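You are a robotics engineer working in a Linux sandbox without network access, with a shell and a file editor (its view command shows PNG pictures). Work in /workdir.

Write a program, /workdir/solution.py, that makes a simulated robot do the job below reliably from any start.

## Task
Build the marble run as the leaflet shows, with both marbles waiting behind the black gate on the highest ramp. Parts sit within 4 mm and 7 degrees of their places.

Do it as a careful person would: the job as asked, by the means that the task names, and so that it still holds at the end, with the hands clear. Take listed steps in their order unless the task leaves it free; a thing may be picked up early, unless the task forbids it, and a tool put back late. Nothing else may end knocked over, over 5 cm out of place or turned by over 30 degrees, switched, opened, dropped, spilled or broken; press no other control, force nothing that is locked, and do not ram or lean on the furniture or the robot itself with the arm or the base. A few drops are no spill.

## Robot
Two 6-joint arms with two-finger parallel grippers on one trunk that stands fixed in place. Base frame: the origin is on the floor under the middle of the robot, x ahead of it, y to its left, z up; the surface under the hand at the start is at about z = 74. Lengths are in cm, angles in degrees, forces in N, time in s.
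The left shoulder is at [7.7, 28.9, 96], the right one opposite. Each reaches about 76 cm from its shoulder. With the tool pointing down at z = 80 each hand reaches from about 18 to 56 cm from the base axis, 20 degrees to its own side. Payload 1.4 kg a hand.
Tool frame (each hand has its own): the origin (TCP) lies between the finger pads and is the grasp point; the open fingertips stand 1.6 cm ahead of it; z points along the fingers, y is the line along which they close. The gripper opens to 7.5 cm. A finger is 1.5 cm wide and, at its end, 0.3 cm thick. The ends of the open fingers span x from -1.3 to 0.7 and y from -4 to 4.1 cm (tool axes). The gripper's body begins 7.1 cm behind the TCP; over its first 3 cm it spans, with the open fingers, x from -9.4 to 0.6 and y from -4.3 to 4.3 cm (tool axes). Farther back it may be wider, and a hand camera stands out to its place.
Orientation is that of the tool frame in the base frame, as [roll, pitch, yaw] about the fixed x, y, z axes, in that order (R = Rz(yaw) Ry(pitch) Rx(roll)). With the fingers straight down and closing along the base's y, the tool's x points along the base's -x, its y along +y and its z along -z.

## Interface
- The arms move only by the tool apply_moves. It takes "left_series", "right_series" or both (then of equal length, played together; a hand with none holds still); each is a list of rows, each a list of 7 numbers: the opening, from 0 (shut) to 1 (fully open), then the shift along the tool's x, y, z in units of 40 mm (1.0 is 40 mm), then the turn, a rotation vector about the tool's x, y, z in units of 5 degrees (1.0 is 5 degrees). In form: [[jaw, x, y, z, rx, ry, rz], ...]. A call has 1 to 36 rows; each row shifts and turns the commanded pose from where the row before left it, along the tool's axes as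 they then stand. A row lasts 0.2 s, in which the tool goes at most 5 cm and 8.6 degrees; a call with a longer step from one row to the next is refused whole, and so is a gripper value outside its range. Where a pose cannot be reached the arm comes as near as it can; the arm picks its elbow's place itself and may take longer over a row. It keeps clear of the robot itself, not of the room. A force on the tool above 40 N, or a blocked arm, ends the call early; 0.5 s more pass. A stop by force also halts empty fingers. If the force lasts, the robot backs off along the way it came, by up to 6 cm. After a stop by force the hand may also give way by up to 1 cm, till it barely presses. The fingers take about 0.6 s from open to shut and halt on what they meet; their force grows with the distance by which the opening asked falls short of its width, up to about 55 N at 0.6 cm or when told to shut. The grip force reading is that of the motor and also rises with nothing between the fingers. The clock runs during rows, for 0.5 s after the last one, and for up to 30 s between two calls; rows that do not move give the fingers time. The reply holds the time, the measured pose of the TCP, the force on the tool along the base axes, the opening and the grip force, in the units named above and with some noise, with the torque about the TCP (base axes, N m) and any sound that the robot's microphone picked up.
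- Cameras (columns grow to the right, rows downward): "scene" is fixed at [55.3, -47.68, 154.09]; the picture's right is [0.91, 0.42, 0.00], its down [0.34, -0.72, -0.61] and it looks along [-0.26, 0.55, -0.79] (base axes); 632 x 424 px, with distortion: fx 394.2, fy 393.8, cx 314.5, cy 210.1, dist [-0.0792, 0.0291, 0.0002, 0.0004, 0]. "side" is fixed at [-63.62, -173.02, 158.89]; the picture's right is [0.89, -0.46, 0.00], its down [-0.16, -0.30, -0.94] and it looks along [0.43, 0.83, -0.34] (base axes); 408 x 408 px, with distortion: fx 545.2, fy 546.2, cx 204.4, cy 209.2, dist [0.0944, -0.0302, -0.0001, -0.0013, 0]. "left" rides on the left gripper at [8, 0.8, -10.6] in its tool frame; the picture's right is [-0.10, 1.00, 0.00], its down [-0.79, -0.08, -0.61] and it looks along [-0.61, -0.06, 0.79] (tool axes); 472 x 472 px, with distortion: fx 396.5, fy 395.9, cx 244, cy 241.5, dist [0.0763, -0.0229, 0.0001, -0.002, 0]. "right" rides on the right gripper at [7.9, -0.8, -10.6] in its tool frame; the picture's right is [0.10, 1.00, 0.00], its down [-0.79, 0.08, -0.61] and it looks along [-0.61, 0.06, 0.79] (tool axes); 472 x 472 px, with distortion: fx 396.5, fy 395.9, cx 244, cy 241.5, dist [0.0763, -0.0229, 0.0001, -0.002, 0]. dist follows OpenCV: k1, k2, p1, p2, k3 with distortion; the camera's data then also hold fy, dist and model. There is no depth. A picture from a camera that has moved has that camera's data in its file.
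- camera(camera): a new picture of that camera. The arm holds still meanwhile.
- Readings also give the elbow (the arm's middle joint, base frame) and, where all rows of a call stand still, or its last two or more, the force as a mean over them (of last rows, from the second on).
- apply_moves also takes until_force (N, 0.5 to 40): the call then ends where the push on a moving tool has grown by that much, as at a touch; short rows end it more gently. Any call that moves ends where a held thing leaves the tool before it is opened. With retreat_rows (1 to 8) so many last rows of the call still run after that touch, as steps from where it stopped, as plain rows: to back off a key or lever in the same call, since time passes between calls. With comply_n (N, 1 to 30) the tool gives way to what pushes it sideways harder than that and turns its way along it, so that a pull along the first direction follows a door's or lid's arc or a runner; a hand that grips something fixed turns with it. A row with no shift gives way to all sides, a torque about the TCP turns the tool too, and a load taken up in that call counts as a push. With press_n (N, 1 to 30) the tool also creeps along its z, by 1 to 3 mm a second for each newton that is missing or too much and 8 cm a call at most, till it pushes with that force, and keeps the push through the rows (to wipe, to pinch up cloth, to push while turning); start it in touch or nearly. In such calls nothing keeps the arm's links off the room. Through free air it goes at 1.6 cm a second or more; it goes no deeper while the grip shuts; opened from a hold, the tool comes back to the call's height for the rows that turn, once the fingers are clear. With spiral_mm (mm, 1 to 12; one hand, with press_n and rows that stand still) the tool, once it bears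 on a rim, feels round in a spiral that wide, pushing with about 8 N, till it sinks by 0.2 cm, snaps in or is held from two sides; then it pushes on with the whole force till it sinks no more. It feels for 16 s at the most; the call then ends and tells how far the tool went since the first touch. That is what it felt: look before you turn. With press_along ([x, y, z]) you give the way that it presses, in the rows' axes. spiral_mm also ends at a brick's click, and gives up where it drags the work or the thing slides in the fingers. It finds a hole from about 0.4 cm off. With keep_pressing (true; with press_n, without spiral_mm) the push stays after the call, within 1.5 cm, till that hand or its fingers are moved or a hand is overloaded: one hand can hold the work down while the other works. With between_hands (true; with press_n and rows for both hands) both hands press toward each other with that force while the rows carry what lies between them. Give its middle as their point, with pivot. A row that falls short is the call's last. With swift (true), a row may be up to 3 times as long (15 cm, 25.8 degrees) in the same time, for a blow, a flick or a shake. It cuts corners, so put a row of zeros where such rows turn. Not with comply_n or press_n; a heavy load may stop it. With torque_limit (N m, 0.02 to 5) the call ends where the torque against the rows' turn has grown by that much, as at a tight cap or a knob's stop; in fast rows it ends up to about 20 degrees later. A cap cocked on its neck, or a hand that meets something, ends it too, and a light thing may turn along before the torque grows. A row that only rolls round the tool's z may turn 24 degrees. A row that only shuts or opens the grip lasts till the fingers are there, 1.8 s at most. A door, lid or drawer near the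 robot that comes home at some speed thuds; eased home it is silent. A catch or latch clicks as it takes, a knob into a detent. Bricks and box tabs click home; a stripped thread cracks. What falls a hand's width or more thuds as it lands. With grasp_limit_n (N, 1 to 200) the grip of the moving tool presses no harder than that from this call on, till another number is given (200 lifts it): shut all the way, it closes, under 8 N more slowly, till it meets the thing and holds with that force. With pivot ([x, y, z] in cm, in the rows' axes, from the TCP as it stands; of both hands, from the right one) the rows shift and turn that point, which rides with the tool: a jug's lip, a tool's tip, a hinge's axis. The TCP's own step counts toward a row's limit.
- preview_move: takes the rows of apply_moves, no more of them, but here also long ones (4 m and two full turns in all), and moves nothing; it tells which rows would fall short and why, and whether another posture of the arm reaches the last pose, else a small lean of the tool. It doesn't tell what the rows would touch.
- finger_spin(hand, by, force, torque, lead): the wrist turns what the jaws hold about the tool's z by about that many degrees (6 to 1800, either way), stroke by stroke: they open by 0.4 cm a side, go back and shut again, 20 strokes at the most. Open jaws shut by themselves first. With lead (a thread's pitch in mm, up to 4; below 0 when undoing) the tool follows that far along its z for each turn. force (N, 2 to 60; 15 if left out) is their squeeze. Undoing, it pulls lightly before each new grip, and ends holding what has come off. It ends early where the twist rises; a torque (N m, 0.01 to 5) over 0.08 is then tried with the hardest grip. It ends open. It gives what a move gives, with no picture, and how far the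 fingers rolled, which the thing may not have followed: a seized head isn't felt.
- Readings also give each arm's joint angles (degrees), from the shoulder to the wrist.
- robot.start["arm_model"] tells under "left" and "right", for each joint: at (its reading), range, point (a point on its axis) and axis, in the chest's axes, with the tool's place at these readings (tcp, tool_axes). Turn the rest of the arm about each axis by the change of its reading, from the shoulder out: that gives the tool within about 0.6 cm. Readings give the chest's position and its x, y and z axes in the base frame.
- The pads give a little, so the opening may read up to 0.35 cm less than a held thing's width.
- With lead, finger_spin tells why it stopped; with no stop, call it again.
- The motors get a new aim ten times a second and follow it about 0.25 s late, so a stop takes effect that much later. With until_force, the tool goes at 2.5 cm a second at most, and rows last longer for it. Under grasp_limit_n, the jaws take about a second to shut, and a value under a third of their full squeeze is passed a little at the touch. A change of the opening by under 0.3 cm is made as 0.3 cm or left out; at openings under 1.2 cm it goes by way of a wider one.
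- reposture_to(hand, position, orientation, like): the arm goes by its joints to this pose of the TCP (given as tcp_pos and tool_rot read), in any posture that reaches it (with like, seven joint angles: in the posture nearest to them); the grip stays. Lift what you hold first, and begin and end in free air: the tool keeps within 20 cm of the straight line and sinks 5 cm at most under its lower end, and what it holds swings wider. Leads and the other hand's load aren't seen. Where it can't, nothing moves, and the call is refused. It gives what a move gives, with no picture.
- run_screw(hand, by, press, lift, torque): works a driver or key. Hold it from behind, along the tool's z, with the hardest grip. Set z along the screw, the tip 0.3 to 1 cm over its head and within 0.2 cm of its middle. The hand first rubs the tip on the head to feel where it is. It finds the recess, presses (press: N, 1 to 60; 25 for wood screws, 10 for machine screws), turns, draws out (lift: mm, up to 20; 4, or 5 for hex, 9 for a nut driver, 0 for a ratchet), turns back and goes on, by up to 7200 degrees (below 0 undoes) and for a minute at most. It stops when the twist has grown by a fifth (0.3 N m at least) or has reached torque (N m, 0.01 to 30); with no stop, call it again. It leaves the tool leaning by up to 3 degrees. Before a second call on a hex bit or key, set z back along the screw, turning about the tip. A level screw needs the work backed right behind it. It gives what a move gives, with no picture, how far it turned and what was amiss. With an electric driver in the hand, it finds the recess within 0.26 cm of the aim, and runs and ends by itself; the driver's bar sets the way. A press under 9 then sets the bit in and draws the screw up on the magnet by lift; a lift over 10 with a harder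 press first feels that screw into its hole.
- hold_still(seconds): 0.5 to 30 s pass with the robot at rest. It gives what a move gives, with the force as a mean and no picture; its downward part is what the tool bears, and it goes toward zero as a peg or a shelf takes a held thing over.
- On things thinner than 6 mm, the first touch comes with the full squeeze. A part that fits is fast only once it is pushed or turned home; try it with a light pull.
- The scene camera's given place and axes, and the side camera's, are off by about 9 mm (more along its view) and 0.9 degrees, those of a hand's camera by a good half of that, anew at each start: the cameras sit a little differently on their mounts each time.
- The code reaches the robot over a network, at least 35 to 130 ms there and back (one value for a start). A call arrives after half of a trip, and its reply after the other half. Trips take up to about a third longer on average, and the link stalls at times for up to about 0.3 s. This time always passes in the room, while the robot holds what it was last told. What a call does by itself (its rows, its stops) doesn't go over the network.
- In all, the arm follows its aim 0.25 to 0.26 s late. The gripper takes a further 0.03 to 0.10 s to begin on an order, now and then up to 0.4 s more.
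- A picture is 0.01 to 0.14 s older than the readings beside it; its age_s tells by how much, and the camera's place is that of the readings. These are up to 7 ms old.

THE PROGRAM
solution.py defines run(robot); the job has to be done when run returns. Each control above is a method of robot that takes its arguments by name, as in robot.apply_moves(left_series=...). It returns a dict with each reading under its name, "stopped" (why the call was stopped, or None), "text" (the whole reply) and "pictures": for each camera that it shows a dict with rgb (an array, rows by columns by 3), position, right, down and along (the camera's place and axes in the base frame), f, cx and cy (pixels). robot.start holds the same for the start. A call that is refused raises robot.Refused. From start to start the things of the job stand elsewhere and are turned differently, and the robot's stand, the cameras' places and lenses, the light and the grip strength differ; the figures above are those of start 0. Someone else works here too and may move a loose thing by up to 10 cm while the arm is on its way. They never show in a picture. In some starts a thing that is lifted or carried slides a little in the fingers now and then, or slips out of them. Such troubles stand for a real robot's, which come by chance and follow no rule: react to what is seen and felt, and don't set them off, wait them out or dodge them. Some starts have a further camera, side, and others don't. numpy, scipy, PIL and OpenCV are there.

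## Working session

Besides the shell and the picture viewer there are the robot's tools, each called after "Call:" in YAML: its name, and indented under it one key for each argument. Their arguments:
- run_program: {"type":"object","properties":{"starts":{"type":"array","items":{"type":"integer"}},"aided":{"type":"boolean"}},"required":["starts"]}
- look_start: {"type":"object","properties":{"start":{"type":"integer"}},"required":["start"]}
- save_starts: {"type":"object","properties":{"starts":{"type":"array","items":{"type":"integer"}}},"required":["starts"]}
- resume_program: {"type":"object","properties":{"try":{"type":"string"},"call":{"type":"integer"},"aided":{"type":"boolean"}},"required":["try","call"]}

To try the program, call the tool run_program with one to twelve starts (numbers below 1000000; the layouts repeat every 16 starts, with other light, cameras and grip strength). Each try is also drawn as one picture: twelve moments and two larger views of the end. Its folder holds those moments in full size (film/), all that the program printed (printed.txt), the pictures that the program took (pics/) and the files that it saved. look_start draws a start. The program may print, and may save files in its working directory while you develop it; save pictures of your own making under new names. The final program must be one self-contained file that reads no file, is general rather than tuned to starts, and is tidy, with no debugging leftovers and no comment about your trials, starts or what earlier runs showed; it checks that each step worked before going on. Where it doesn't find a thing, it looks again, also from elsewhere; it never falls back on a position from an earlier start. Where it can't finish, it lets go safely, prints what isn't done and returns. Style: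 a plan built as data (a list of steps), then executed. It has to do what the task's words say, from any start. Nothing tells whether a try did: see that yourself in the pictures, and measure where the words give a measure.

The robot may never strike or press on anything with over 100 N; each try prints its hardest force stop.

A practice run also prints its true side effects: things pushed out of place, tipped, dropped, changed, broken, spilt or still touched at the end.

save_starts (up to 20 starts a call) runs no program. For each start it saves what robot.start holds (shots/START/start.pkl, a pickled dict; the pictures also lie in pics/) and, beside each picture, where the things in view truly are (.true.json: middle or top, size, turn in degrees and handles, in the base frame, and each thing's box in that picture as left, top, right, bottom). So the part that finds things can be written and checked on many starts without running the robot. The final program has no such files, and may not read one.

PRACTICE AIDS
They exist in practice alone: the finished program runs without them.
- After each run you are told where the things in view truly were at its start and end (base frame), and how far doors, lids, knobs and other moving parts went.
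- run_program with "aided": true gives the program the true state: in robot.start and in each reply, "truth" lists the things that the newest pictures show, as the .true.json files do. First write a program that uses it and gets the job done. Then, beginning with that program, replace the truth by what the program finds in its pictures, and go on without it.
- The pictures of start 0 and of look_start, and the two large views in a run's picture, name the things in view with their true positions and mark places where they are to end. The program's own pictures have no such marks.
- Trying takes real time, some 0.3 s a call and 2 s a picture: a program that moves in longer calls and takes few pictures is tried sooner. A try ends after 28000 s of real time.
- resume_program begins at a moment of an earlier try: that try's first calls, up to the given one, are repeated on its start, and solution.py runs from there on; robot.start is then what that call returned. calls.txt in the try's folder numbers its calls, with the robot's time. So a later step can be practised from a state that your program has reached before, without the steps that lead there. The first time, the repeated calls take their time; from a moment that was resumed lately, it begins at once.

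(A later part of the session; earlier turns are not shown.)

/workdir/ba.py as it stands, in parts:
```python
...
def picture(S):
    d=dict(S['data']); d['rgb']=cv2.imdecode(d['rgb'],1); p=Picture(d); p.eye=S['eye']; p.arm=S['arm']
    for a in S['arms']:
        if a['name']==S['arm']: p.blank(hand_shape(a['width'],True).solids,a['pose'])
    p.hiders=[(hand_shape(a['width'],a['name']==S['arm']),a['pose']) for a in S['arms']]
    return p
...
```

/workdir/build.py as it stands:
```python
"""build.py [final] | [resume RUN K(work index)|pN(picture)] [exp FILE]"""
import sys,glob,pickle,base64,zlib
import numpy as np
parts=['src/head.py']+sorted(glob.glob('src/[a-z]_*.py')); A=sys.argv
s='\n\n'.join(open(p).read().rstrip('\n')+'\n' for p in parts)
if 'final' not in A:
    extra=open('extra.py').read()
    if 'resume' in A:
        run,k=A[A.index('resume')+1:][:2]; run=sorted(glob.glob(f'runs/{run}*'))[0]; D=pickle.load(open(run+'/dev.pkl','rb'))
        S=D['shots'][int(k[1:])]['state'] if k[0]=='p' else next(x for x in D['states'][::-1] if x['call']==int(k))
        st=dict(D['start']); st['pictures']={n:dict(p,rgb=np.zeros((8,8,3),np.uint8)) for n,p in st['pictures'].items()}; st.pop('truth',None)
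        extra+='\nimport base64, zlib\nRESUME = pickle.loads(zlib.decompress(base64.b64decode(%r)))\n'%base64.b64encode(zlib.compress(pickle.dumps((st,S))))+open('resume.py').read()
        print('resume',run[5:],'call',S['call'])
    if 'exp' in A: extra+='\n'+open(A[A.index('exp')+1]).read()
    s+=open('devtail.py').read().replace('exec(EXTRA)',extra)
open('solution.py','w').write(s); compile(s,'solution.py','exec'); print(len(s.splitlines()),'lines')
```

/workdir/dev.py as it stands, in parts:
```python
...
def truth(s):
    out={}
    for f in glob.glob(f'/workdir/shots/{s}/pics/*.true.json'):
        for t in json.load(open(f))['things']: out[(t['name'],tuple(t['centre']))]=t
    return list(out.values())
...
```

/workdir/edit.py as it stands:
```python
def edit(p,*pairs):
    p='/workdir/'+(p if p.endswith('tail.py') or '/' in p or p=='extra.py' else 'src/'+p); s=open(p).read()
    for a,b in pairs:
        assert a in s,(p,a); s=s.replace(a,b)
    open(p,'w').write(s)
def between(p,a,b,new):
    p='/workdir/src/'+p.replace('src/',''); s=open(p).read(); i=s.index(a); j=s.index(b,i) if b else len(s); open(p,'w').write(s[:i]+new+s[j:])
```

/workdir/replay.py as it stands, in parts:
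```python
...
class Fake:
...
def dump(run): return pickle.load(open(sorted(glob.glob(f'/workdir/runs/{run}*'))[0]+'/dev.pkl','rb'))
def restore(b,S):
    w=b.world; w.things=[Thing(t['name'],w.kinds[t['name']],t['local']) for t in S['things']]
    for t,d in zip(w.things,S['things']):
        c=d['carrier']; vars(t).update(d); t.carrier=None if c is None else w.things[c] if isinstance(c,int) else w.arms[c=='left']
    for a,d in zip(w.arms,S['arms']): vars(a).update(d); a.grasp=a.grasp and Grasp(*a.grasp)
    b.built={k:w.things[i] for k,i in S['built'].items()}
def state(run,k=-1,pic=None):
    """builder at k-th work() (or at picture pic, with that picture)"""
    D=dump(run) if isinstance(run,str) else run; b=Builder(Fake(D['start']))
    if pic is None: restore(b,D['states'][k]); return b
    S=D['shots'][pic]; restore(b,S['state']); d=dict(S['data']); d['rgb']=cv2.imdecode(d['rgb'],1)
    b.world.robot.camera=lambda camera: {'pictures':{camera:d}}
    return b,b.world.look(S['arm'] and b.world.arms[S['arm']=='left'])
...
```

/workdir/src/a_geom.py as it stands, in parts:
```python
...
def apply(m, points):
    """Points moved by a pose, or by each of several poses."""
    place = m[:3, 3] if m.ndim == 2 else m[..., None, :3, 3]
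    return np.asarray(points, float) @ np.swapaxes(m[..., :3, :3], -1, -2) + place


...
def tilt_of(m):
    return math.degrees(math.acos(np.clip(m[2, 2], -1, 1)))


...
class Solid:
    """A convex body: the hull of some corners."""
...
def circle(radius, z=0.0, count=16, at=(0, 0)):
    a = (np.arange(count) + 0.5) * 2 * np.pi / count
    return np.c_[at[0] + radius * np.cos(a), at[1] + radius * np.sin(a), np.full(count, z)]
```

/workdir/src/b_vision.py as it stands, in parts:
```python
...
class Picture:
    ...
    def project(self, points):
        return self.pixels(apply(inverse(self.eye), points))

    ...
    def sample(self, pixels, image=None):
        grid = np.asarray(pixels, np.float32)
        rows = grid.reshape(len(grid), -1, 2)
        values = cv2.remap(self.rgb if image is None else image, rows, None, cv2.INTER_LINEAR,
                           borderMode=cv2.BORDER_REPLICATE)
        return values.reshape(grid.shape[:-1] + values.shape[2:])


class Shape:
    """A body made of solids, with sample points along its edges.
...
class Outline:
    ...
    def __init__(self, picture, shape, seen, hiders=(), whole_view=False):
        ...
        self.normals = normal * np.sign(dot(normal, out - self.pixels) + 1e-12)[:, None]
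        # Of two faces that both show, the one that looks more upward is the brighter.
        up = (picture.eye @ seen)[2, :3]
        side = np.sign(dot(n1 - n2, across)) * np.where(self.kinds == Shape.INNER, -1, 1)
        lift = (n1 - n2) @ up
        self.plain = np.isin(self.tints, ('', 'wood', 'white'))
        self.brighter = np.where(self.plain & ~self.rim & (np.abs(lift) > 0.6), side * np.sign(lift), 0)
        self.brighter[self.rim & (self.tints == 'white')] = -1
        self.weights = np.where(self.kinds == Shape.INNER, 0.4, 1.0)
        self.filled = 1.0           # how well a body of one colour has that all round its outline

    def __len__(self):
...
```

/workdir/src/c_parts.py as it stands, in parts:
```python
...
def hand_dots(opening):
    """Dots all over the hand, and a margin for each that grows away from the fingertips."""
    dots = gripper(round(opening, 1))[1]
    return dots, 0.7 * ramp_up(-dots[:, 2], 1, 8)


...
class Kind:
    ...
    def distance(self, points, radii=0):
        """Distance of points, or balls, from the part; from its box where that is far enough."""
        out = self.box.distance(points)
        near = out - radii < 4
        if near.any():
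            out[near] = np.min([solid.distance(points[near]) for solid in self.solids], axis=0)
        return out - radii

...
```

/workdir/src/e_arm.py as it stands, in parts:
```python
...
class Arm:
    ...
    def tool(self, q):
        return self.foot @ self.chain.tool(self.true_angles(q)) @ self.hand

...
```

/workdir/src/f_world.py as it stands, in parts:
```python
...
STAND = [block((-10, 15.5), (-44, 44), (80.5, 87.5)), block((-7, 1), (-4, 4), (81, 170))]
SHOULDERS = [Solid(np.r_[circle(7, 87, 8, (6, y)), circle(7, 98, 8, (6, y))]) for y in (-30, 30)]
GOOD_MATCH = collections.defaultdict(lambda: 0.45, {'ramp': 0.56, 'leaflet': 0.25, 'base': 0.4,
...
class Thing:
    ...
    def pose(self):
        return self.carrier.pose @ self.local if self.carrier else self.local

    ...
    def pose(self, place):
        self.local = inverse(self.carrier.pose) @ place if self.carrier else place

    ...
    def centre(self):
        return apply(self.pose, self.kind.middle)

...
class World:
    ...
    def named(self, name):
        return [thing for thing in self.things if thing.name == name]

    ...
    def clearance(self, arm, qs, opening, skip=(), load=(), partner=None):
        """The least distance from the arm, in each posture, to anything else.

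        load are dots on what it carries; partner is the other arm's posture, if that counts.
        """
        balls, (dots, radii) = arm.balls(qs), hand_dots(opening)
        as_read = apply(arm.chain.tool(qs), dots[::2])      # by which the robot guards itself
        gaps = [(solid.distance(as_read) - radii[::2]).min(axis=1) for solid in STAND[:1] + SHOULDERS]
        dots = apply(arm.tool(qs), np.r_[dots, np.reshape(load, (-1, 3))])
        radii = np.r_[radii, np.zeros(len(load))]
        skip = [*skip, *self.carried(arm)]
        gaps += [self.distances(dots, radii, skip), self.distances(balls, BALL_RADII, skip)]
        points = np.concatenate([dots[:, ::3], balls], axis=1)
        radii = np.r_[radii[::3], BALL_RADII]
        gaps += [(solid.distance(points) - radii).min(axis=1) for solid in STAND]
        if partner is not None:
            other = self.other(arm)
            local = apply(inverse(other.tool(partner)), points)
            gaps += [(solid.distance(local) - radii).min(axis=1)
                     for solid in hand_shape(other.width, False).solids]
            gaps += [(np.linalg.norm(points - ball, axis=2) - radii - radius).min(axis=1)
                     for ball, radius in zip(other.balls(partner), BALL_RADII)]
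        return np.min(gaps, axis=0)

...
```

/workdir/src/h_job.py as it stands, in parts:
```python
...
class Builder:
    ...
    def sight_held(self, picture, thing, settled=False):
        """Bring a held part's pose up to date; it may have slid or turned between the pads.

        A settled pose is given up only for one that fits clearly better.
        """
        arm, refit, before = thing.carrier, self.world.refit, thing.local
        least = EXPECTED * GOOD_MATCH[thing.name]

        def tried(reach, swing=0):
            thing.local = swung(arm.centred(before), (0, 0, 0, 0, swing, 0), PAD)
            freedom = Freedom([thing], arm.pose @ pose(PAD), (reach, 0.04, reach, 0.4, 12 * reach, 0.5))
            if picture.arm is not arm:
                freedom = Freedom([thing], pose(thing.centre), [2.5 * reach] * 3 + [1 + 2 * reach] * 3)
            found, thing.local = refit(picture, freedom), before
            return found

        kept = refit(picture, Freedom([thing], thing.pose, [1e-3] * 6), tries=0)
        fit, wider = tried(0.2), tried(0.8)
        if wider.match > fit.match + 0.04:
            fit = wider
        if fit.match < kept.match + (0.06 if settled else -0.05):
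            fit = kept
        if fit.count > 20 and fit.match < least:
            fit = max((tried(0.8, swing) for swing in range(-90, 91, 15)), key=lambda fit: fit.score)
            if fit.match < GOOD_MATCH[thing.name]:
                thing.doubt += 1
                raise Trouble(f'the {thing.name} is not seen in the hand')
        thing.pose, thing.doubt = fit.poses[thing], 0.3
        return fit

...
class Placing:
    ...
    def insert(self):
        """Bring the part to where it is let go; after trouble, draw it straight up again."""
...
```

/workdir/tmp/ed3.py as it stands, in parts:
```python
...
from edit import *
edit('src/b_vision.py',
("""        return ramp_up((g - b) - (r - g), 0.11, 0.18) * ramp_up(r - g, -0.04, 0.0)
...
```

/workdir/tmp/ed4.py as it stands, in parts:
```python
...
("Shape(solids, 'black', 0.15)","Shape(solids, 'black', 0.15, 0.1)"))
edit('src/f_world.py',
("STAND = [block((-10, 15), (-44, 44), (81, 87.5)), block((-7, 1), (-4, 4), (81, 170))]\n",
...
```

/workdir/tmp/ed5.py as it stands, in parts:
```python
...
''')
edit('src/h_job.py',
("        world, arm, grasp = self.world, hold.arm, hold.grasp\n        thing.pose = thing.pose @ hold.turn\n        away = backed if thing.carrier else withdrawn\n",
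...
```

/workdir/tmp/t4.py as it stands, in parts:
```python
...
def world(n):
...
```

```bash
cd /workdir && ./lg 022 | head -16 | cut -c1-330; grep -m1 STOP runs/022_start0/log.txt
```

```text
[408c 142p] WORK gate
[408c 142p] route gate [32.27 -30.83 76.5] ['take right 1.8 [. .4 3.4] [. -.5 -.9]', 'put right 1.9 [. .4 3.4] [. -.5 -.9]']
[411c 143p] loose gate [32.41 -30.98 76.76] .53/92 [.01 .02 .01 .02 .26 .16]
[413c 144p] loose gate [32.46 -30.94 76.79] .49/91 [.02 .01 .02 -.12 .26 .37]
[414c 144p] STOP apply_moves None t: 802.9 | left_tcp_pos: [16.83, 45.57, 120.94] | left_tool_rot: [178.8, 56.1, -125.8] | left_wrist_force: [.9, .1, -.9] | left_wrist_torque: [.1, .02, .02] | left_grip_width: 5.14 | left_grasp_force: .0 | 
[414c 144p] resync right
[415c 144p] TROUBLE the right arm was stopped: out of reach
[415c 144p] WORK gate
[415c 144p] route gate [32.46 -30.94 76.79] ['take right 3.5 [. -.4 3.4] [. .5 -.9]', 'put right 1.9 [. -.4 3.4] [. .5 -.9]']
[418c 145p] loose gate [32.42 -30.85 76.75] .55/92 [.02 .01 .01 .04 .33 .4]
[420c 146p] loose gate [32.42 -30.9 76.77] .56/91 [.01 . .02 . .22 .25]
[421c 146p] STOP apply_moves None t: 817.6 | left_tcp_pos: [16.83, 45.56, 120.95] | left_tool_rot: [178.8, 56.1, -125.8] | left_wrist_force: [.4, -.4, -2.2] | left_wrist_torque: [.06, .03, .05] | left_grip_width: 5.14 | left_grasp_force: .0
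[421c 146p] resync right
[422c 146p] TROUBLE the right arm was stopped: out of reach
[422c 146p] WORK gate
[422c 146p] route gate [32.42 -30.9 76.77] ['take right 4.6 [. .4 3.4] [. -.5 -.9]', 'put right 1.9 [. .4 3.4] [. -.5 -.9]']
[414c 144p 2s] STOP apply_moves None t: 802.9 | left_tcp_pos: [16.83, 45.57, 120.94] | left_tool_rot: [178.8, 56.1, -125.8] | left_wrist_force: [0.9, 0.1, -0.9] | left_wrist_torque: [0.1, 0.02, 0.02] | left_grip_width: 5.14 | left_grasp_force: 0.0 | left_joint angles: [-54.0, -35.3, 0.0, 84.8, 74.4, 91.3, 0.1] | left_elbow: [-1.81, 19.31, 117.51] | righ
```

```bash
cd /workdir && cat > tmp/r1.py <<'E'
import sys; sys.path.insert(0,'/workdir')
from replay import *
D=dump('022')
for S in D['states'][1:9]:
    b=Builder(Fake(D['start'])); restore(b,S); a=b.world.arms[0]; T=a.chain.tool(a.q); dots,radii=hand_dots(a.opening); P=apply(T,dots)
    d=STAND[0].distance(P); k=d.argmin(); d2=SHOULDERS[0].distance(P); k2=d2.argmin()
    print(S['call'],a.q,T[:3,3],'tilt %.0f'%(180-tilt_of(T)),'stand %.1f'%d[k],dots[k],P[k],'sh %.1f'%d2[k2],dots[k2],P[k2],'true',a.pose[:3,3])
E
python3 tmp/r1.py; grep -n -i "out of reach" -r runs/022_start0/calls.txt | head -3; sed -n '414,415p' runs/022_start0/calls.txt | cut -c1-300
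```

```text
415 [ -1.52  -1.11 153.49   0.7   89.41   1.1 ] [ 31.1  -30.42  80.03] tilt 27 stand 1.6 [  9.4  -2.  -12.2] [ 17.13 -31.99  86.62] sh 4.7 [  9.4  -2.  -12.2] [ 17.13 -31.99  86.62] true [ 31.82 -30.85  80.59]
422 [ -1.38  -2.7  154.6    0.8   89.79   1.2 ] [ 30.68 -30.44  80.19] tilt 27 stand 1.2 [  9.4  -2.  -12.2] [ 16.66 -31.96  86.7 ] sh 4.2 [  9.4  -2.  -12.2] [ 16.66 -31.96  86.7 ] true [ 31.4  -30.88  80.75]
429 [ -1.72  -2.42 154.09   1.7   89.41   1.  ] [ 30.61 -30.5   80.18] tilt 27 stand 1.2 [  9.4  -2.  -12.2] [ 16.67 -32.04  86.84] sh 4.2 [  9.4  -2.  -12.2] [ 16.67 -32.04  86.84] true [ 31.33 -30.94  80.73]
436 [ -1.56  -2.52 154.46   1.48  89.67   1.11] [ 30.46 -30.49  80.1 ] tilt 27 stand 1.0 [  9.4  -2.  -12.2] [ 16.52 -32.    86.77] sh 4.1 [  9.4  -2.  -12.2] [ 16.52 -32.    86.77] true [ 31.18 -30.93  80.65]
443 [ -1.32  -2.71 154.29   1.6   89.51   1.2 ] [ 30.59 -30.34  80.23] tilt 27 stand 1.1 [  9.4  -2.  -12.2] [ 16.63 -31.92  86.84] sh 4.2 [  9.4  -2.  -12.2] [ 16.63 -31.92  86.84] true [ 31.31 -30.77  80.78]
450 [ -1.21  -2.95 154.66   1.09  89.71   1.2 ] [ 30.59 -30.35  80.23] tilt 27 stand 1.1 [  9.4  -2.  -12.2] [ 16.59 -31.92  86.76] sh 4.1 [  9.4  -2.  -12.2] [ 16.59 -31.92  86.76] true [ 31.31 -30.78  80.79]
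457 [ -1.46  -3.01 154.54   1.46  89.48   1.21] [ 30.55 -30.39  80.26] tilt 27 stand 1.1 [  9.4  -2.  -12.2] [ 16.56 -31.94  86.82] sh 4.1 [  9.4  -2.  -12.2] [ 16.56 -31.94  86.82] true [ 31.27 -30.82  80.81]
466 [ -0.39   9.35 128.98  44.93  76.99 -87.4 ] [ 31.45 -30.71  83.17] tilt 13 stand 11.8 [ 0.6  4.5 -6.6] [ 27.29 -32.55  89.76] sh 14.8 [ 0.6  4.5 -6.6] [ 27.29 -32.55  89.76] true [ 32.34 -31.16  83.38]
414 802.9 s apply_moves
415 803.7 s reposture_to
```

```bash
cd /workdir && ./lg 022 "\[457c" | cut -c1-200 | tail -28
```

```text
[457c 156p] TROUBLE the right arm was stopped: out of reach
[457c 156p] WORK gate
[457c 156p] route gate [32.4 -30.84 76.79] ['take right .3 [-.3 . 4.1] [.2 . -1.]', 'pass left 5.1 [1.2 . 1.] [-1. . -.]', 'pass right 4.5 [. .4 3.4] [. -.5 -.9]', 'put right 1.9 [. .4 3.4] [. -.5 -.9
[460c 157p] loose gate [32.38 -30.69 76.7] .68/95 [-.01 .03 -.01 1.25 .29 .28]
[462c 158p] loose gate [32.35 -30.73 76.73] .74/92 [-.01 .04 -.01 1.81 .41 .54]
[464c 158p] grip right 0 2.3
[466c 159p] held by right .86/93 [-.03 .01 .04 .06 1.28 .06]
[466c 159p] WORK gate
[466c 159p] route gate [32.33 -30.7 81.09] ['pass left 5.0 [1.2 . 1.] [-1. . -.]', 'pass right 4.5 [. .4 3.4] [. -.5 -.9]', 'put right 1.9 [. .4 3.4] [. -.5 -.9]']
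[469c 160p] held by right .87/93 [-.07 .01 .03 -.03 1.16 .12]
[471c 161p] held by left .68/109 [.01 -.16 -.05 .57 .28 -.03]
[473c 162p] held by left .65/94 [.01 .08 .04 1.03 -.25 .03]
[477c 162p] grip left 0 2.98
[478c 162p] grip right 6.0 6.0
[481c 163p] held by left .68/95 [.13 -.01 -.15 . -.4 -.07]
[481c 163p] WORK gate
[481c 163p] route gate [33.96 8.65 103.14] ['pass right 5.3 [. .4 3.4] [. -.5 -.9]', 'put right 1.9 [. .4 3.4] [. -.5 -.9]']
[483c 164p] held by left .76/95 [-.02 -.02 .03 -.03 .1 -.03]
[486c 165p] TROUBLE the gate is not seen in the hand
[487c 165p] grip left 0 2.98
[487c 165p] WORK gate
[487c 165p] route gate [34.01 -12.51 105.07] ['pass right 5.6 [. .4 3.4] [. -.5 -.9]', 'put right 1.9 [. .4 3.4] [. -.5 -.9]']
[491c 166p] held by left .70/95 [-. -. -. . -. -.]
[495c 167p] TROUBLE the gate is not seen in the hand
[502c 167p] grip left 6.4 6.38
[503c 167p] forget gate [39.2 33.25 77.4]
[504c 167p] end, robot time 1046.8
```

```bash
cd /workdir && cat view.py | head -30; python3 view.py 022 3 0.75 161:none 163:none 165:0 165:none 167:0 167:none
```

```text
"""view.py RUN cols scale n[:fitindex,..|all|none][@x0,y0,x1,y1] ...   (hand pics rotated 180; crop after rotation)"""
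from dev import *
run=sorted(glob.glob(f'/workdir/runs/{sys.argv[1]}*'))[0]; D=pickle.load(open(run+'/dev.pkl','rb')); k=float(sys.argv[3]); ims=[]
for a in sys.argv[4:]:
    a,_,crop=a.partition('@'); n,_,sel=a.partition(':'); S=D['shots'][int(n)]
    im=cv2.imdecode(S['data']['rgb'],1); im=np.clip(255*(im/255)**0.8,0,255).astype(np.uint8); im=cv2.resize(im,None,fx=k,fy=k,interpolation=cv2.INTER_CUBIC); F=S['fits']
    if sel=='none': F=[]
    elif sel and sel!='all': F=[F[int(i)] for i in sel.split(',')]
    elif not sel:
        best={}
        for f in F:
            if all(f['known']): best[(tuple(f['names']),tuple(np.round(f['poses'][0][:2,3]/4)))]=f
            elif any(t[0]==f['names'][0] and np.linalg.norm(t[1][:3,3]-f['poses'][0][:3,3])<1e-6 for t in (D['shots'].get(int(n)+1) or {'things':D['end']})['things']): best[id(f)]=f
        F=list(best.values())
    for f in F:
        for u,h in zip(f['px'],f['hits'] if len(f['hits'])==len(f['px']) else np.zeros(len(f['px']))):
            x,y=np.rint((u+.5)*k-.5).astype(int); im[y:y+1+(k>2),x:x+1+(k>2)]=(0,255,0) if h>.4 else (255,0,255)
    if S['arm']: im=im[::-1,::-1]
    if crop: x0,y0,x1,y1=(int(int(v)*k) for v in crop.split(',')); im=im[y0:y1,x0:x1]
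    im=np.ascontiguousarray(im); cv2.putText(im,f"{n} {S['arm']}",(3,14),0,0.5,(255,255,0),1); ims.append(im)
    print(n,S['arm'],*[f"{'+'.join(x[:5] for x in f['names'])} {f['match']:.2f}/{f['count']}" for f in F][:14],sep='; ')
sheet(ims,int(sys.argv[2]))
161; left
163; left
165; right; gate 0.32/88
165; right
167; right; gate 0.31/87
167; right
```

View /workdir/tmp/m.png

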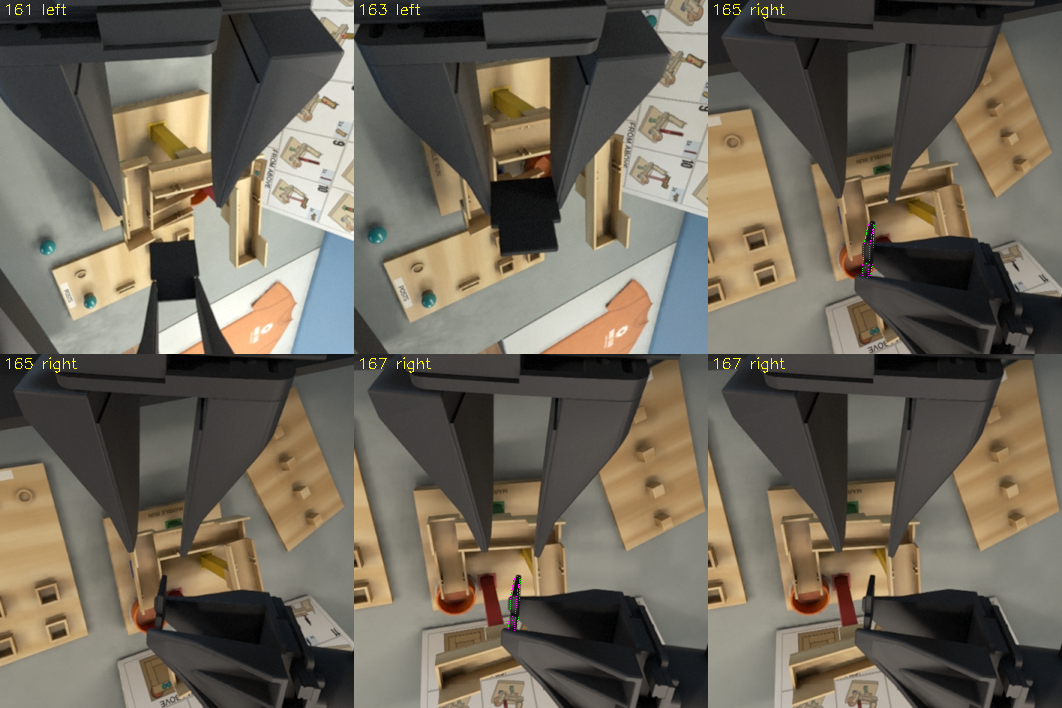

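```bash
cd /workdir && python3 - <<'E'
import sys; sys.path.insert(0,'/workdir')
from edit import *
edit('src/f_world.py',("gaps = [(solid.distance(as_read) - radii[::2]).min(axis=1) for solid in STAND[:1] + SHOULDERS]",
 "gaps = [solid.distance(as_read).min(axis=1) - guard for solid, guard in GUARDED]"),
("as_read = apply(arm.chain.tool(qs), dots[::2])      # by which the robot guards itself","as_read = apply(arm.chain.tool(qs), dots)"),
("SHOULDERS = [Solid(np.r_[circle(7, 87, 8, (6, y)), circle(7, 98, 8, (6, y))]) for y in (-30, 30)]",
 "GUARDED = [(STAND[0], 1.9),         # how far the robot itself keeps its hands off its platform and shoulders\n           *((Solid(np.r_[circle(7, 87, 8, (6, y)), circle(7, 98, 8, (6, y))]), 1.3) for y in (-30, 30))]"))
edit('src/b_vision.py',("        self.weights = np.where(self.kinds == Shape.INNER, 0.4, 1.0)\n","        self.weights = np.where(self.kinds == Shape.INNER, 0.4, 1.0)\n        self.weights[~self.rim & (self.tints == 'black')] = 0.15\n"))
edit('src/h_job.py',("        if wider.match > fit.match + 0.04:\n            fit = wider\n        if fit.match < kept","        if wider.match > max(fit.match + 0.04, least):\n            fit = wider\n        if fit.match < kept"),
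("        if fit.count > 20 and fit.match < least:","        if picture.arm is arm and fit.count > 20 and fit.match < least:"))
E
python3 build.py resume 022 481
```

```text
resume 022_start0 call 481
2458 lines
```

Call:
resume_program:
  try: "022_start0"
  call: 481
  aided: true

```text
start 0: the program ran to its end; ended at 1181 s after 110 calls; force stops 0; side effects: none; picture: runs/023_start0/film.png
truly, at the start (base frame, cm): marble run base middle [41.3, -2.3, 75.5], turned -94.0 degrees; catch cup middle [31.9, -22.5, 76.3], turned -93.0 degrees; red post middle [45.4, -22.8, 83.2], turned -93.0 degrees; wooden ramp middle [24.0, 22.4, 78.4], turned -71.0 degrees; yellow post middle [45.0, -30.3, 81.4], turned -93.0 degrees; wooden ramp middle [30.1, 24.5, 78.4], turned -71.0 degrees; green post middle [39.4, -22.4, 79.6], turned -93.0 degrees; wooden ramp middle [36.1, 26.6, 78.4], turned -71.0 degrees; blue post middle [35.7, -30.2, 77.8], turned 119.0 degrees; wooden ramp middle [43.7, 23.7, 78.1], turned -68.0 degrees; start gate middle [31.5, -30.5, 76.7], turned -93.0 degrees; glass marble middle [21.9, -11.6, 75.2], turned 93.0 degrees; glass marble middle [24.3, -28.1, 76.3], turned -93.0 degrees; ramp board middle [32.3, 25.3, 75.6], turned -71.0 degrees; post board middle [34.2, -26.2, 75.1], turned -93.0 degrees; marble run leaflet middle [66.9, 4.3, 87.3], turned -95.0 degrees
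truly, at the end (base frame, cm): marble run base middle [41.3, -2.3, 75.5], turned -94.0 degrees; catch cup middle [47.4, -8.8, 78.0], turned 113.0 degrees; red post middle [47.2, -3.7, 82.9], turned -94.0 degrees; wooden ramp middle [47.2, -4.3, 92.4], turned 86.0 degrees; yellow post middle [42.7, 3.6, 81.1], turned -3.0 degrees; wooden ramp middle [35.4, -0.3, 85.2], turned -94.0 degrees; green post middle [35.4, -0.9, 79.3], turned -4.0 degrees; wooden ramp middle [39.3, -8.2, 81.6], turned -4.0 degrees; blue post middle [39.9, -8.2, 77.5], turned 86.0 degrees; wooden ramp middle [43.3, 3.6, 88.8], turned 177.0 degrees; start gate middle [47.4, -0.8, 93.4], turned 86.0 degrees; glass marble middle [21.9, -11.6, 75.2], turned 93.0 degrees; glass marble middle [24.3, -28.1, 76.3], turned -93.0 degrees
gate: the right arm cannot reach that far
first marble: the way to the marble is not as planned
first marble: no way to bring a marble to its place
first marble: no way to bring a marble to its place
first marble: no way to bring a marble to its place
first marble: no way to bring a marble to its place
first marble: no way to bring a marble to its place
first marble: no way to bring a marble to its place
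first marble: no way to bring a marble to its place
first marble: no way to bring a marble to its place
Giving up: no way to bring a marble to its place
Not done: first marble, second marble
[591c 208p 26s] end, robot time 1180.6
```

```bash
cd /workdir && ./lg 023 WORK -v | grep -v "pulse\|follow" | cut -c1-190 | head -75
```

```text
[481c 163p] WORK gate
[481c 163p] route gate [33.96 8.65 103.14] ['pass right 5.2 [. .4 3.4] [. -.5 -.9]', 'put right 1.9 [. .4 3.4] [. -.5 -.9]']
[483c 164p] held by left .77/95 [. -.02 -.02 -.01 .76 .]
[485c 165p] held by right .73/86 [.46 1.92 1.42 -.3 .23 -.83]
[485c 165p] TROUBLE the right arm cannot reach that far
[486c 165p] grip left 0 2.98
[486c 165p] WORK gate
[486c 165p] route gate [29.81 -1.83 100.] ['pass right 5.8 [. .4 3.4] [. -.5 -.9]', 'put right 1.9 [. .4 3.4] [. -.5 -.9]']
[489c 166p] held by left .77/95 [.39 -.01 -.07 -.02 -.58 .03]
[491c 167p] held by right .47/88 [-. -. -. . -. -.]
[493c 168p] held by right .64/85 [. . . . . -.]
[495c 168p] grip right 0 .3
[496c 168p] grip left 6.4 6.38
[498c 168p] resync left
[500c 169p] held by right .72/76 [-.06 .01 -.09 .03 .36 -.08]
[500c 169p] WORK gate
[500c 169p] route gate [29.56 -2.39 100.22] ['put right 1.7 [-. .5 3.4] [. -.5 -.9]']
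[502c 170p] . see h 4.25 miss [.3 .05 1.59 -3.3 -.39] held .59/76 [-.02 -.02 .38] build .72/535 [.1 .06 .09]
[504c 171p] . see h 1.69 miss [-.08 .11 -.05 .2 .44] held .56/76 [-. -. .] build .70/557 [-.11 .07 .05]
[506c 172p] . see h 1.68 miss [.02 -.03 -.35 -.13 .03] held .53/76 [-. -. -.] build .71/551 [.01 .03 -.]
[508c 173p] . see h 1.72 miss [-.07 .08 -.06 .2 .17] held .51/76 [-. -. -.] build .71/546 [.02 -.02 -.01]
[510c 174p] . see h 1.72 miss [-.03 .04 -.04 .1 -.13] held .55/76 [-. -. -.] build .71/546 [.01 -.03 .01]
[512c 175p] . see h 1.73 miss [-.02 .02 -.17 .06 -.25] held .52/76 [-. -. .] build .71/545 [. -.01 .]
[512c 175p] lined up h 1.73 [-.02 .02 -.17 .06 -.25] bias [. . .] TRUE [-1.72 5.99 18.5] yaw -179 tilt 2 err [-.01 .21 .03] base [41.3, -2.3]-94
[516c 176p] . see h 1.24 miss [-.08 -.03 -4.58 4.71 -.13] held .59/73 [-. -. -.] build .63/538 [.5 .17 -.13]
[516c 176p] pressed to .27: h 1.24 F [.7 .6 -.3] slid [-. -. -.] TRUE [-2.06 6.47 17.9] yaw -180 tilt 4 err [.23 -.42 .12] base [41.3, -2.3]-94
[518c 177p] . see h 1.82 miss [-.27 -.08 2.23 -2.83 -.24] held .52/76 [-. -. .] build .64/564 [-.44 -.13 .13]
[520c 178p] . see h 1.76 miss [-.02 -.04 1.86 -3.29 1.26] held .53/76 [-. -. .] build .70/563 [-.07 .04 -.]
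[522c 179p] . see h 1.91 miss [-.12 -.07 1.98 -3.15 .87] held .52/76 [-. -. .] build .71/544 [.05 .02 .02]
[524c 180p] . see h 1.97 miss [.03 .05 2.24 -3.46 .88] held .52/76 [-. -. -.] build .70/569 [-.06 -.01 -.01]
[526c 181p] . see h 2.00 miss [-.09 -.06 2.04 -3.2 .86] held .53/76 [-. -. -.] build .70/544 [.03 . .01]
[528c 182p] . see h 1.99 miss [. .01 2.18 -3.36 .85] held .51/76 [-. -. .] build .71/558 [.02 -.05 -.02]
[528c 182p] lined up h 1.99 [. .01 2.18 -3.36 .85] bias [.04 . -.03] TRUE [-1.94 6.18 18.7] yaw 179 tilt 3 err [.01 .19 -.02] base [41.3, -2.3]-94
[532c 183p] . see h 1.25 miss [-.19 -.17 -3.76 4.87 .25] held .57/73 [-. -. .] build .61/537 [.36 .04 -.09]
[532c 183p] pressed to .27: h 1.25 F [3.2 3. 1.5] slid [-. -. .] TRUE [-2.37 6.65 17.9] yaw -180 tilt 3 err [.09 -.3 .05] base [41.3, -2.3]-94
[534c 184p] . see h 2.03 miss [-.37 -.36 2.13 -2.98 -.89] held .46/76 [. . .] build .65/555 [-.37 -.01 .09]
[536c 185p] . see h 2.22 miss [-.12 .14 2.85 -3.36 1.74] held .48/76 [-. -. .] build .70/559 [-.03 .05 .01]
[538c 186p] . see h 2.34 miss [-.05 -.05 2.44 -3.66 .82] held .48/76 [-. -. .] build .71/547 [-.01 -.04 -.04]
[540c 187p] . see h 2.31 miss [-.07 .1 2.82 -3.5 .99] held .51/76 [-. -. .] build .71/561 [.01 -.01 .03]
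[542c 188p] . see h 2.28 miss [-.06 .06 2.84 -3.64 1.12] held .52/76 [-. -. .] build .70/565 [-. -.01 -.01]
[544c 189p] . see h 2.29 miss [-.07 -.03 2.55 -3.6 .95] held .52/76 [-. -. -.] build .70/550 [-.05 .03 .]
[546c 190p] . see h 2.28 miss [-.07 -.03 2.54 -3.61 .96] held .50/76 [-. -. .] build .70/544 [.02 -.02 .01]
[548c 191p] . see h 2.15 miss [. .02 2.6 -3.61 .92] held .54/76 [-. -. .] build .70/558 [.06 .01 .01]
[550c 192p] . see h 2.18 miss [-.09 -.06 2.4 -3.48 .9] held .47/76 [-. -. -.] build .70/543 [-.04 -.02 -.03]
[552c 193p] . see h 2.17 miss [-.07 -.05 2.48 -3.55 .92] held .51/76 [-. -. .] build .69/543 [.01 .02 .01]
[553c 193p] lined up h 2.17 [-.06 -.04 2.48 -3.55 .93] bias [.08 . -.05] TRUE [-2.04 6.27 18.8] yaw 179 tilt 3 err [.06 .21 .03] base [41.3, -2.3]-94
[558c 194p] . see h 1.28 miss [-.15 -.17 -3.63 4.69 .54] held .62/73 [-. -. -.] build .62/538 [.44 -.01 -.03]
[558c 194p] pressed to .27: h 1.28 F [1.3 1.7 .3] slid [-. -. -.] TRUE [-2.27 6.66 17.9] yaw 179 tilt 3 err [.03 -.38 .] base [41.3, -2.3]-94
[560c 195p] . see h 1.74 miss [-.24 -.3 2.16 -3. -.] held .48/76 [. -. .] build .63/573 [-.45 -.02 .07]
[562c 196p] . see h 1.68 miss [.06 .16 2.92 -3.44 1.34] held .50/76 [-. -. -.] build .70/574 [-.02 .01 .02]
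[564c 197p] . see h 1.68 miss [.02 -.1 2.41 -3.47 1.24] held .54/76 [-. -. .] build .71/560 [.03 .03 .01]
[566c 198p] . see h 1.73 miss [-.05 .04 2.75 -3.31 .89] held .53/76 [-. -. .] build .71/565 [-.02 -.01 -.01]
[568c 199p] . see h 1.79 miss [-.02 -.06 2.61 -3.4 .6] held .54/76 [-. -. .] build .70/556 [.02 .03 .]
[570c 200p] . see h 1.92 miss [.04 .06 2.83 -3.58 1.24] held .51/76 [. -. .] build .71/574 [-.01 -.01 -.03]
[572c 201p] . see h 1.82 miss [.07 .08 2.78 -3.49 1.2] held .51/76 [. -. .] build .72/574 [-.03 -.04 .]
[574c 202p] . see h 1.83 miss [-.12 -.09 2.59 -3.17 1.29] held .53/76 [-. -. .] build .70/549 [. -. .01]
[576c 203p] . see h 1.98 miss [-.18 -.11 2.62 -3.15 .87] held .53/76 [-. -. .] build .70/537 [.01 .02 -.03]
[578c 204p] . see h 2.06 miss [-.03 -.01 2.82 -3.53 1.04] held .52/76 [-. -. .] build .70/550 [.02 -.03 .02]
[579c 204p] lined up h 2.04 [.06 .05 2.94 -3.63 1.02] bias [.06 . -.04] TRUE [-1.94 6.18 18.7] yaw 179 tilt 3 err [.06 .15 -.] base [41.3, -2.3]-94
[583c 205p] . see h .16 miss [.01 -.02 -1.66 1.5 -.29] held .49/36 [. . .] build .66/563 [.05 .04 -.07]
[583c 205p] pressed to .27: h .16 F [1.4 1.3 .2] slid [. . .] TRUE [-1.94 6.18 16.8] yaw -180 tilt 1 err [.02 .04 .02] base [41.3, -2.3]-94
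[584c 205p] grip right 2.6 2.61
[586c 206p] CHECK gate .00/83 [-.06 -.01 .01 .09 3.39 .22] TRUE [-1.92 5.98 16.8] yaw -180 tilt 4 err [.08 .19 -.07] base [41.3, -2.3]-94
[586c 206p] . parts ram .76/434 ram .76/93
[588c 207p] CHECK gate .47/80 [-.06 .04 -.07 -3.72 -.61 .41] TRUE [-1.92 5.98 16.8] yaw -180 tilt 4 err [.07 .19 -.06] base [41.3, -2.3]-94
[588c 207p] . parts bas .68/89 yel .38/20 red .79/172 cup .71/104 ram .84/80 ram .72/463 ram .75/228
[588c 207p] WORK first marble
[588c 207p] route marble [24.85 -27.9 75.63] None
[588c 207p] route marble [22.66 -11.74 75.25] ['take right 1.7 [-.2 . .8] [. . -1.]', 'put right 2.1 [-.2 . .8] [. . -1.]']
[590c 208p] loose marble [22.62 -11.55 74.54] .78/52 [-.04 .18 -.71 . . .06]
[590c 208p] TROUBLE the way to the marble is not as planned
[590c 208p] WORK first marble
[590c 208p] route marble [24.85 -27.9 75.63] None
[590c 208p] route marble [22.62 -11.55 74.54] None
[590c 208p] TROUBLE no way to bring a marble to its place
```

```bash
cd /workdir && python3 view.py 023 4 2.2 175:0,3@170,170,300,340 176:none@170,170,300,340 182:none@170,170,300,340 183:none@170,170,300,340 193:none@170,170,300,340 194:none@170,170,300,340 204:none@170,170,300,340 205:none@170,170,300,340
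```

```text
175; right; gate 0.52/76; base+blue +green+yello+red p+cup+ramp+ramp+ramp+ramp 0.71/545
176; right
182; right
183; right
193; right
194; right
204; right
205; right
```

View /workdir/tmp/m.png

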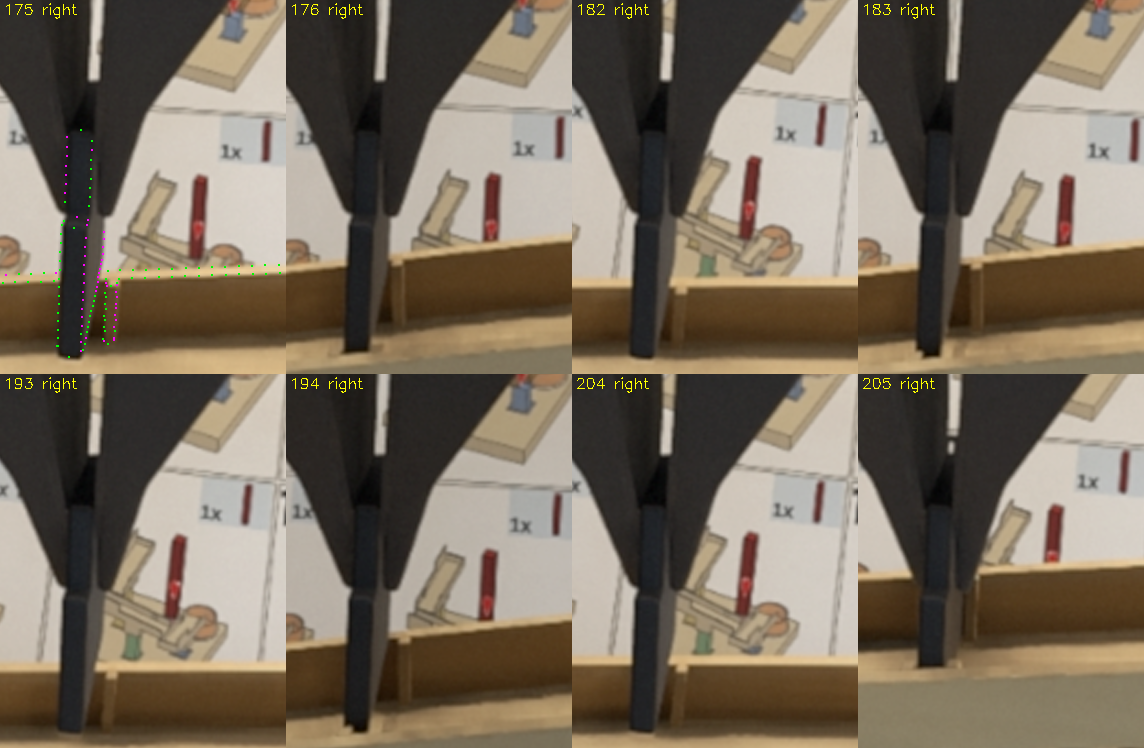

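```bash
cd /workdir && python3 view.py 023 4 2.0 169:none@180,170,300,350 170:none@180,170,300,350 170:0@180,170,300,350 170:1@180,170,300,350 164:none@150,200,320,380 166:none@150,200,320,380 206:none@150,200,320,380 207:-1@150,200,320,380
```

```text
169; right
170; right
170; right; gate 0.56/76
170; right; gate 0.59/76
164; left
166; left
206; right
207; right; gate 0.38/107
```

View /workdir/tmp/m.png

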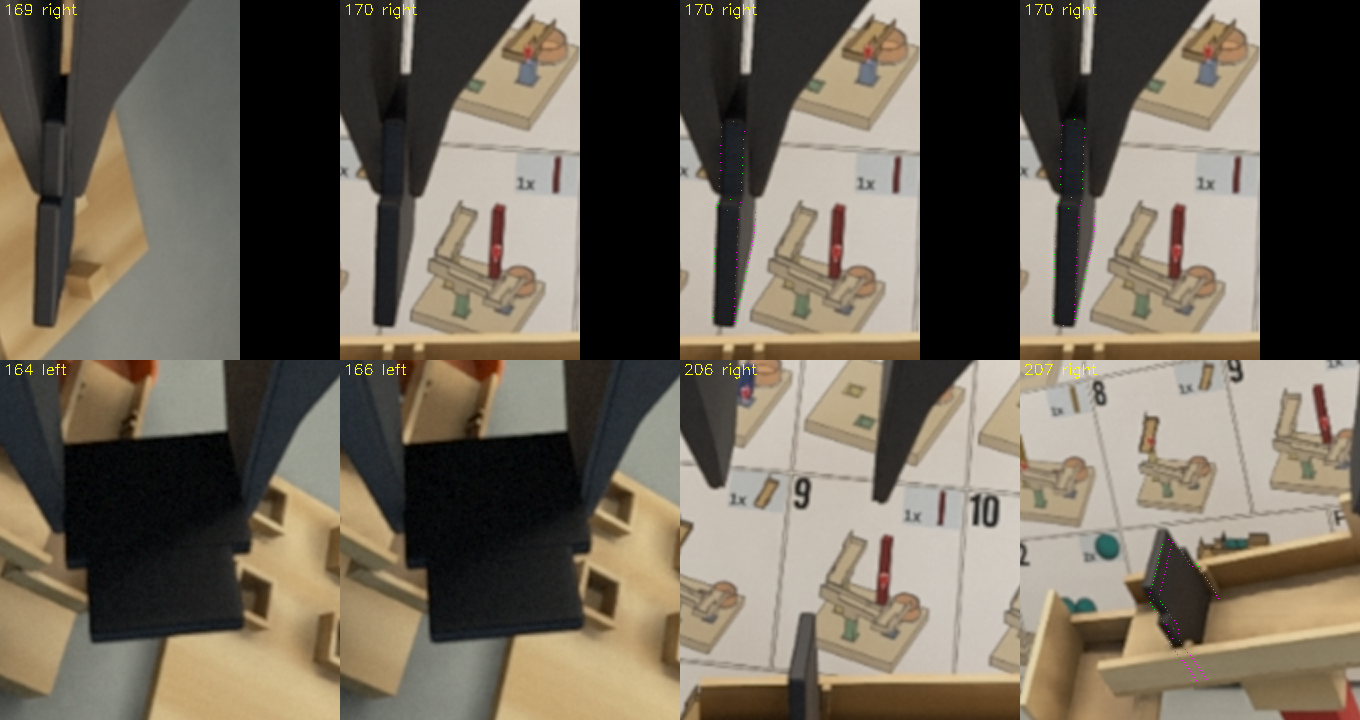

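```bash
cd /workdir && cat > tmp/r2.py <<'E'
import sys; sys.path.insert(0,'/workdir')
from replay import *
D=dump('023')
def px(n,pts):
    b,p=state(D,pic=n); im=p.rgb[::-1,::-1]
    print(n,[tuple(int(v) for v in im[y,x]) for x,y in pts])
px(206,[(213,340),(210,350),(215,360),(180,340),(160,240),(260,370),(190,375)])
px(207,[(218,300),(230,310),(235,330),(260,320)])
px(169,[(203,310),(210,290),(206,250),(190,220),(250,300),(280,250)])
px(170,[(203,310),(212,290),(206,250),(190,220),(250,300),(280,250)])
E
python3 tmp/r2.py; ./lg 023 "\[588c" | head -8;  python3 view.py 023 2 1.0 208:all 208:none@150,200,320,380
```

```text
206 [(63, 62, 60), (66, 65, 63), (58, 53, 46), (171, 169, 158), (27, 26, 25), (68, 45, 20), (42, 26, 10)]
207 [(58, 56, 54), (32, 28, 24), (31, 26, 22), (146, 123, 86)]
169 [(34, 32, 33), (34, 35, 38), (34, 32, 32), (52, 49, 48), (116, 112, 101), (84, 87, 87)]
170 [(17, 18, 21), (61, 59, 55), (17, 20, 24), (26, 26, 25), (162, 160, 148), (160, 169, 170)]
[588c 207p] CHECK gate .47/80 [-.06 .04 -.07 -3.72 -.61 .41] TRUE [-1.92 5.98 16.8] yaw -180 tilt 4 err [.07 .19 -.06] base [41.3, -2.3]-94
[588c 207p] WORK first marble
[588c 207p] route marble [24.85 -27.9 75.63] None
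[588c 207p] route marble [22.66 -11.74 75.25] ['take right 1.7 [-.2 . .8] [. . -1.]', 'put right 2.1 [-.2 . .8] [. . -1.]']
[590c 208p] loose marble [22.62 -11.55 74.54] .78/52 [-.04 .18 -.71 . . .06]
[590c 208p] TROUBLE the way to the marble is not as planned
[590c 208p] WORK first marble
[590c 208p] route marble [24.85 -27.9 75.63] None
208; right; marbl 0.78/52
208; right
```

View /workdir/tmp/m.png

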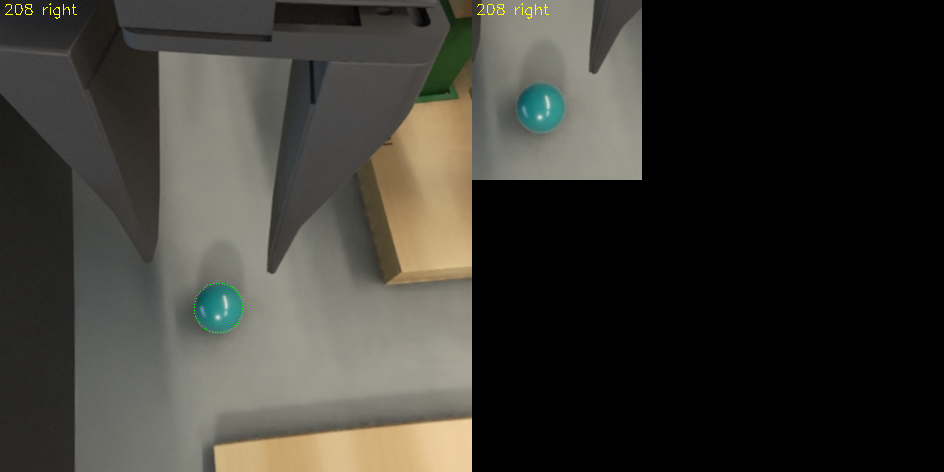

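```bash
cd /workdir && cat > tmp/r3.py <<'E'
import sys; sys.path.insert(0,'/workdir')
from replay import *
print([(t['size'],t['centre'][2]) for n in range(6) for t in truth(n) if 'glass' in t['name']])
D=dump('023'); b,p=state(D,pic=208); w=b.world
m=min(w.named('marble'),key=lambda t:abs(t.centre[1])); m.pose=pose((22.62,-11.55,74.54))
c=p.project(m.centre); print(c)
for a in range(0,360,45):
    d=np.array([math.cos(math.radians(a)),math.sin(math.radians(a))]); r=np.arange(20,31)
    v=p.sample((c+r[:,None]*d)[None])[0]; print(a,v[:,0].astype(int),v[:,1].astype(int))
print('radius px',1.25*p.focal[0]/np.linalg.norm(m.centre-p.eye[:3,3]))
E
python3 tmp/r3.py
```

```text
[([2.5, 2.5, 2.5], 75.2), ([2.5, 2.5, 2.5], 76.3), ([2.5, 2.5, 2.5], 76.1), ([2.5, 2.5, 2.5], 76.3), ([2.5, 2.5, 2.5], 75.2), ([2.5, 2.5, 2.5], 76.3), ([2.5, 2.5, 2.5], 75.2), ([2.5, 2.5, 2.5], 76.3), ([2.5, 2.5, 2.5], 76.3), ([2.5, 2.5, 2.5], 76.3), ([2.5, 2.5, 2.5], 76.3), ([2.5, 2.5, 2.5], 76.3)]
[252.87 163.9 ]
0 [20 18 22 33 45 51 54 56 57 59 61] [71 65 62 64 66 63 60 59 59 60 63]
45 [11 14 21 33 50 63 70 73 77 80 83] [63 60 59 62 69 75 75 75 78 80 84]
90 [24 28 34 43 57 73 84 89 91 90 91] [89 87 86 87 89 93 94 93 92 91 91]
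135 [31 32 37 46 61 78 87 90 92 94 96] [106 102  99  98 100 103 100  95  94  95  97]
180 [ 36  38  42  52  69  86  96 102 105 107 110] [120 115 110 108 109 110 108 105 106 107 109]
225 [ 36  38  42  50  64  83  94  99 102 104 106] [118 115 110 108 108 110 108 105 104 105 106]
270 [33 34 36 44 57 70 74 75 78 83 86] [105 102  99  99 100 100  91  83  82  85  88]
315 [22 24 29 38 50 58 58 57 59 62 64] [90 88 86 85 85 80 70 63 62 64 67]
radius px 23.67093105023819
```

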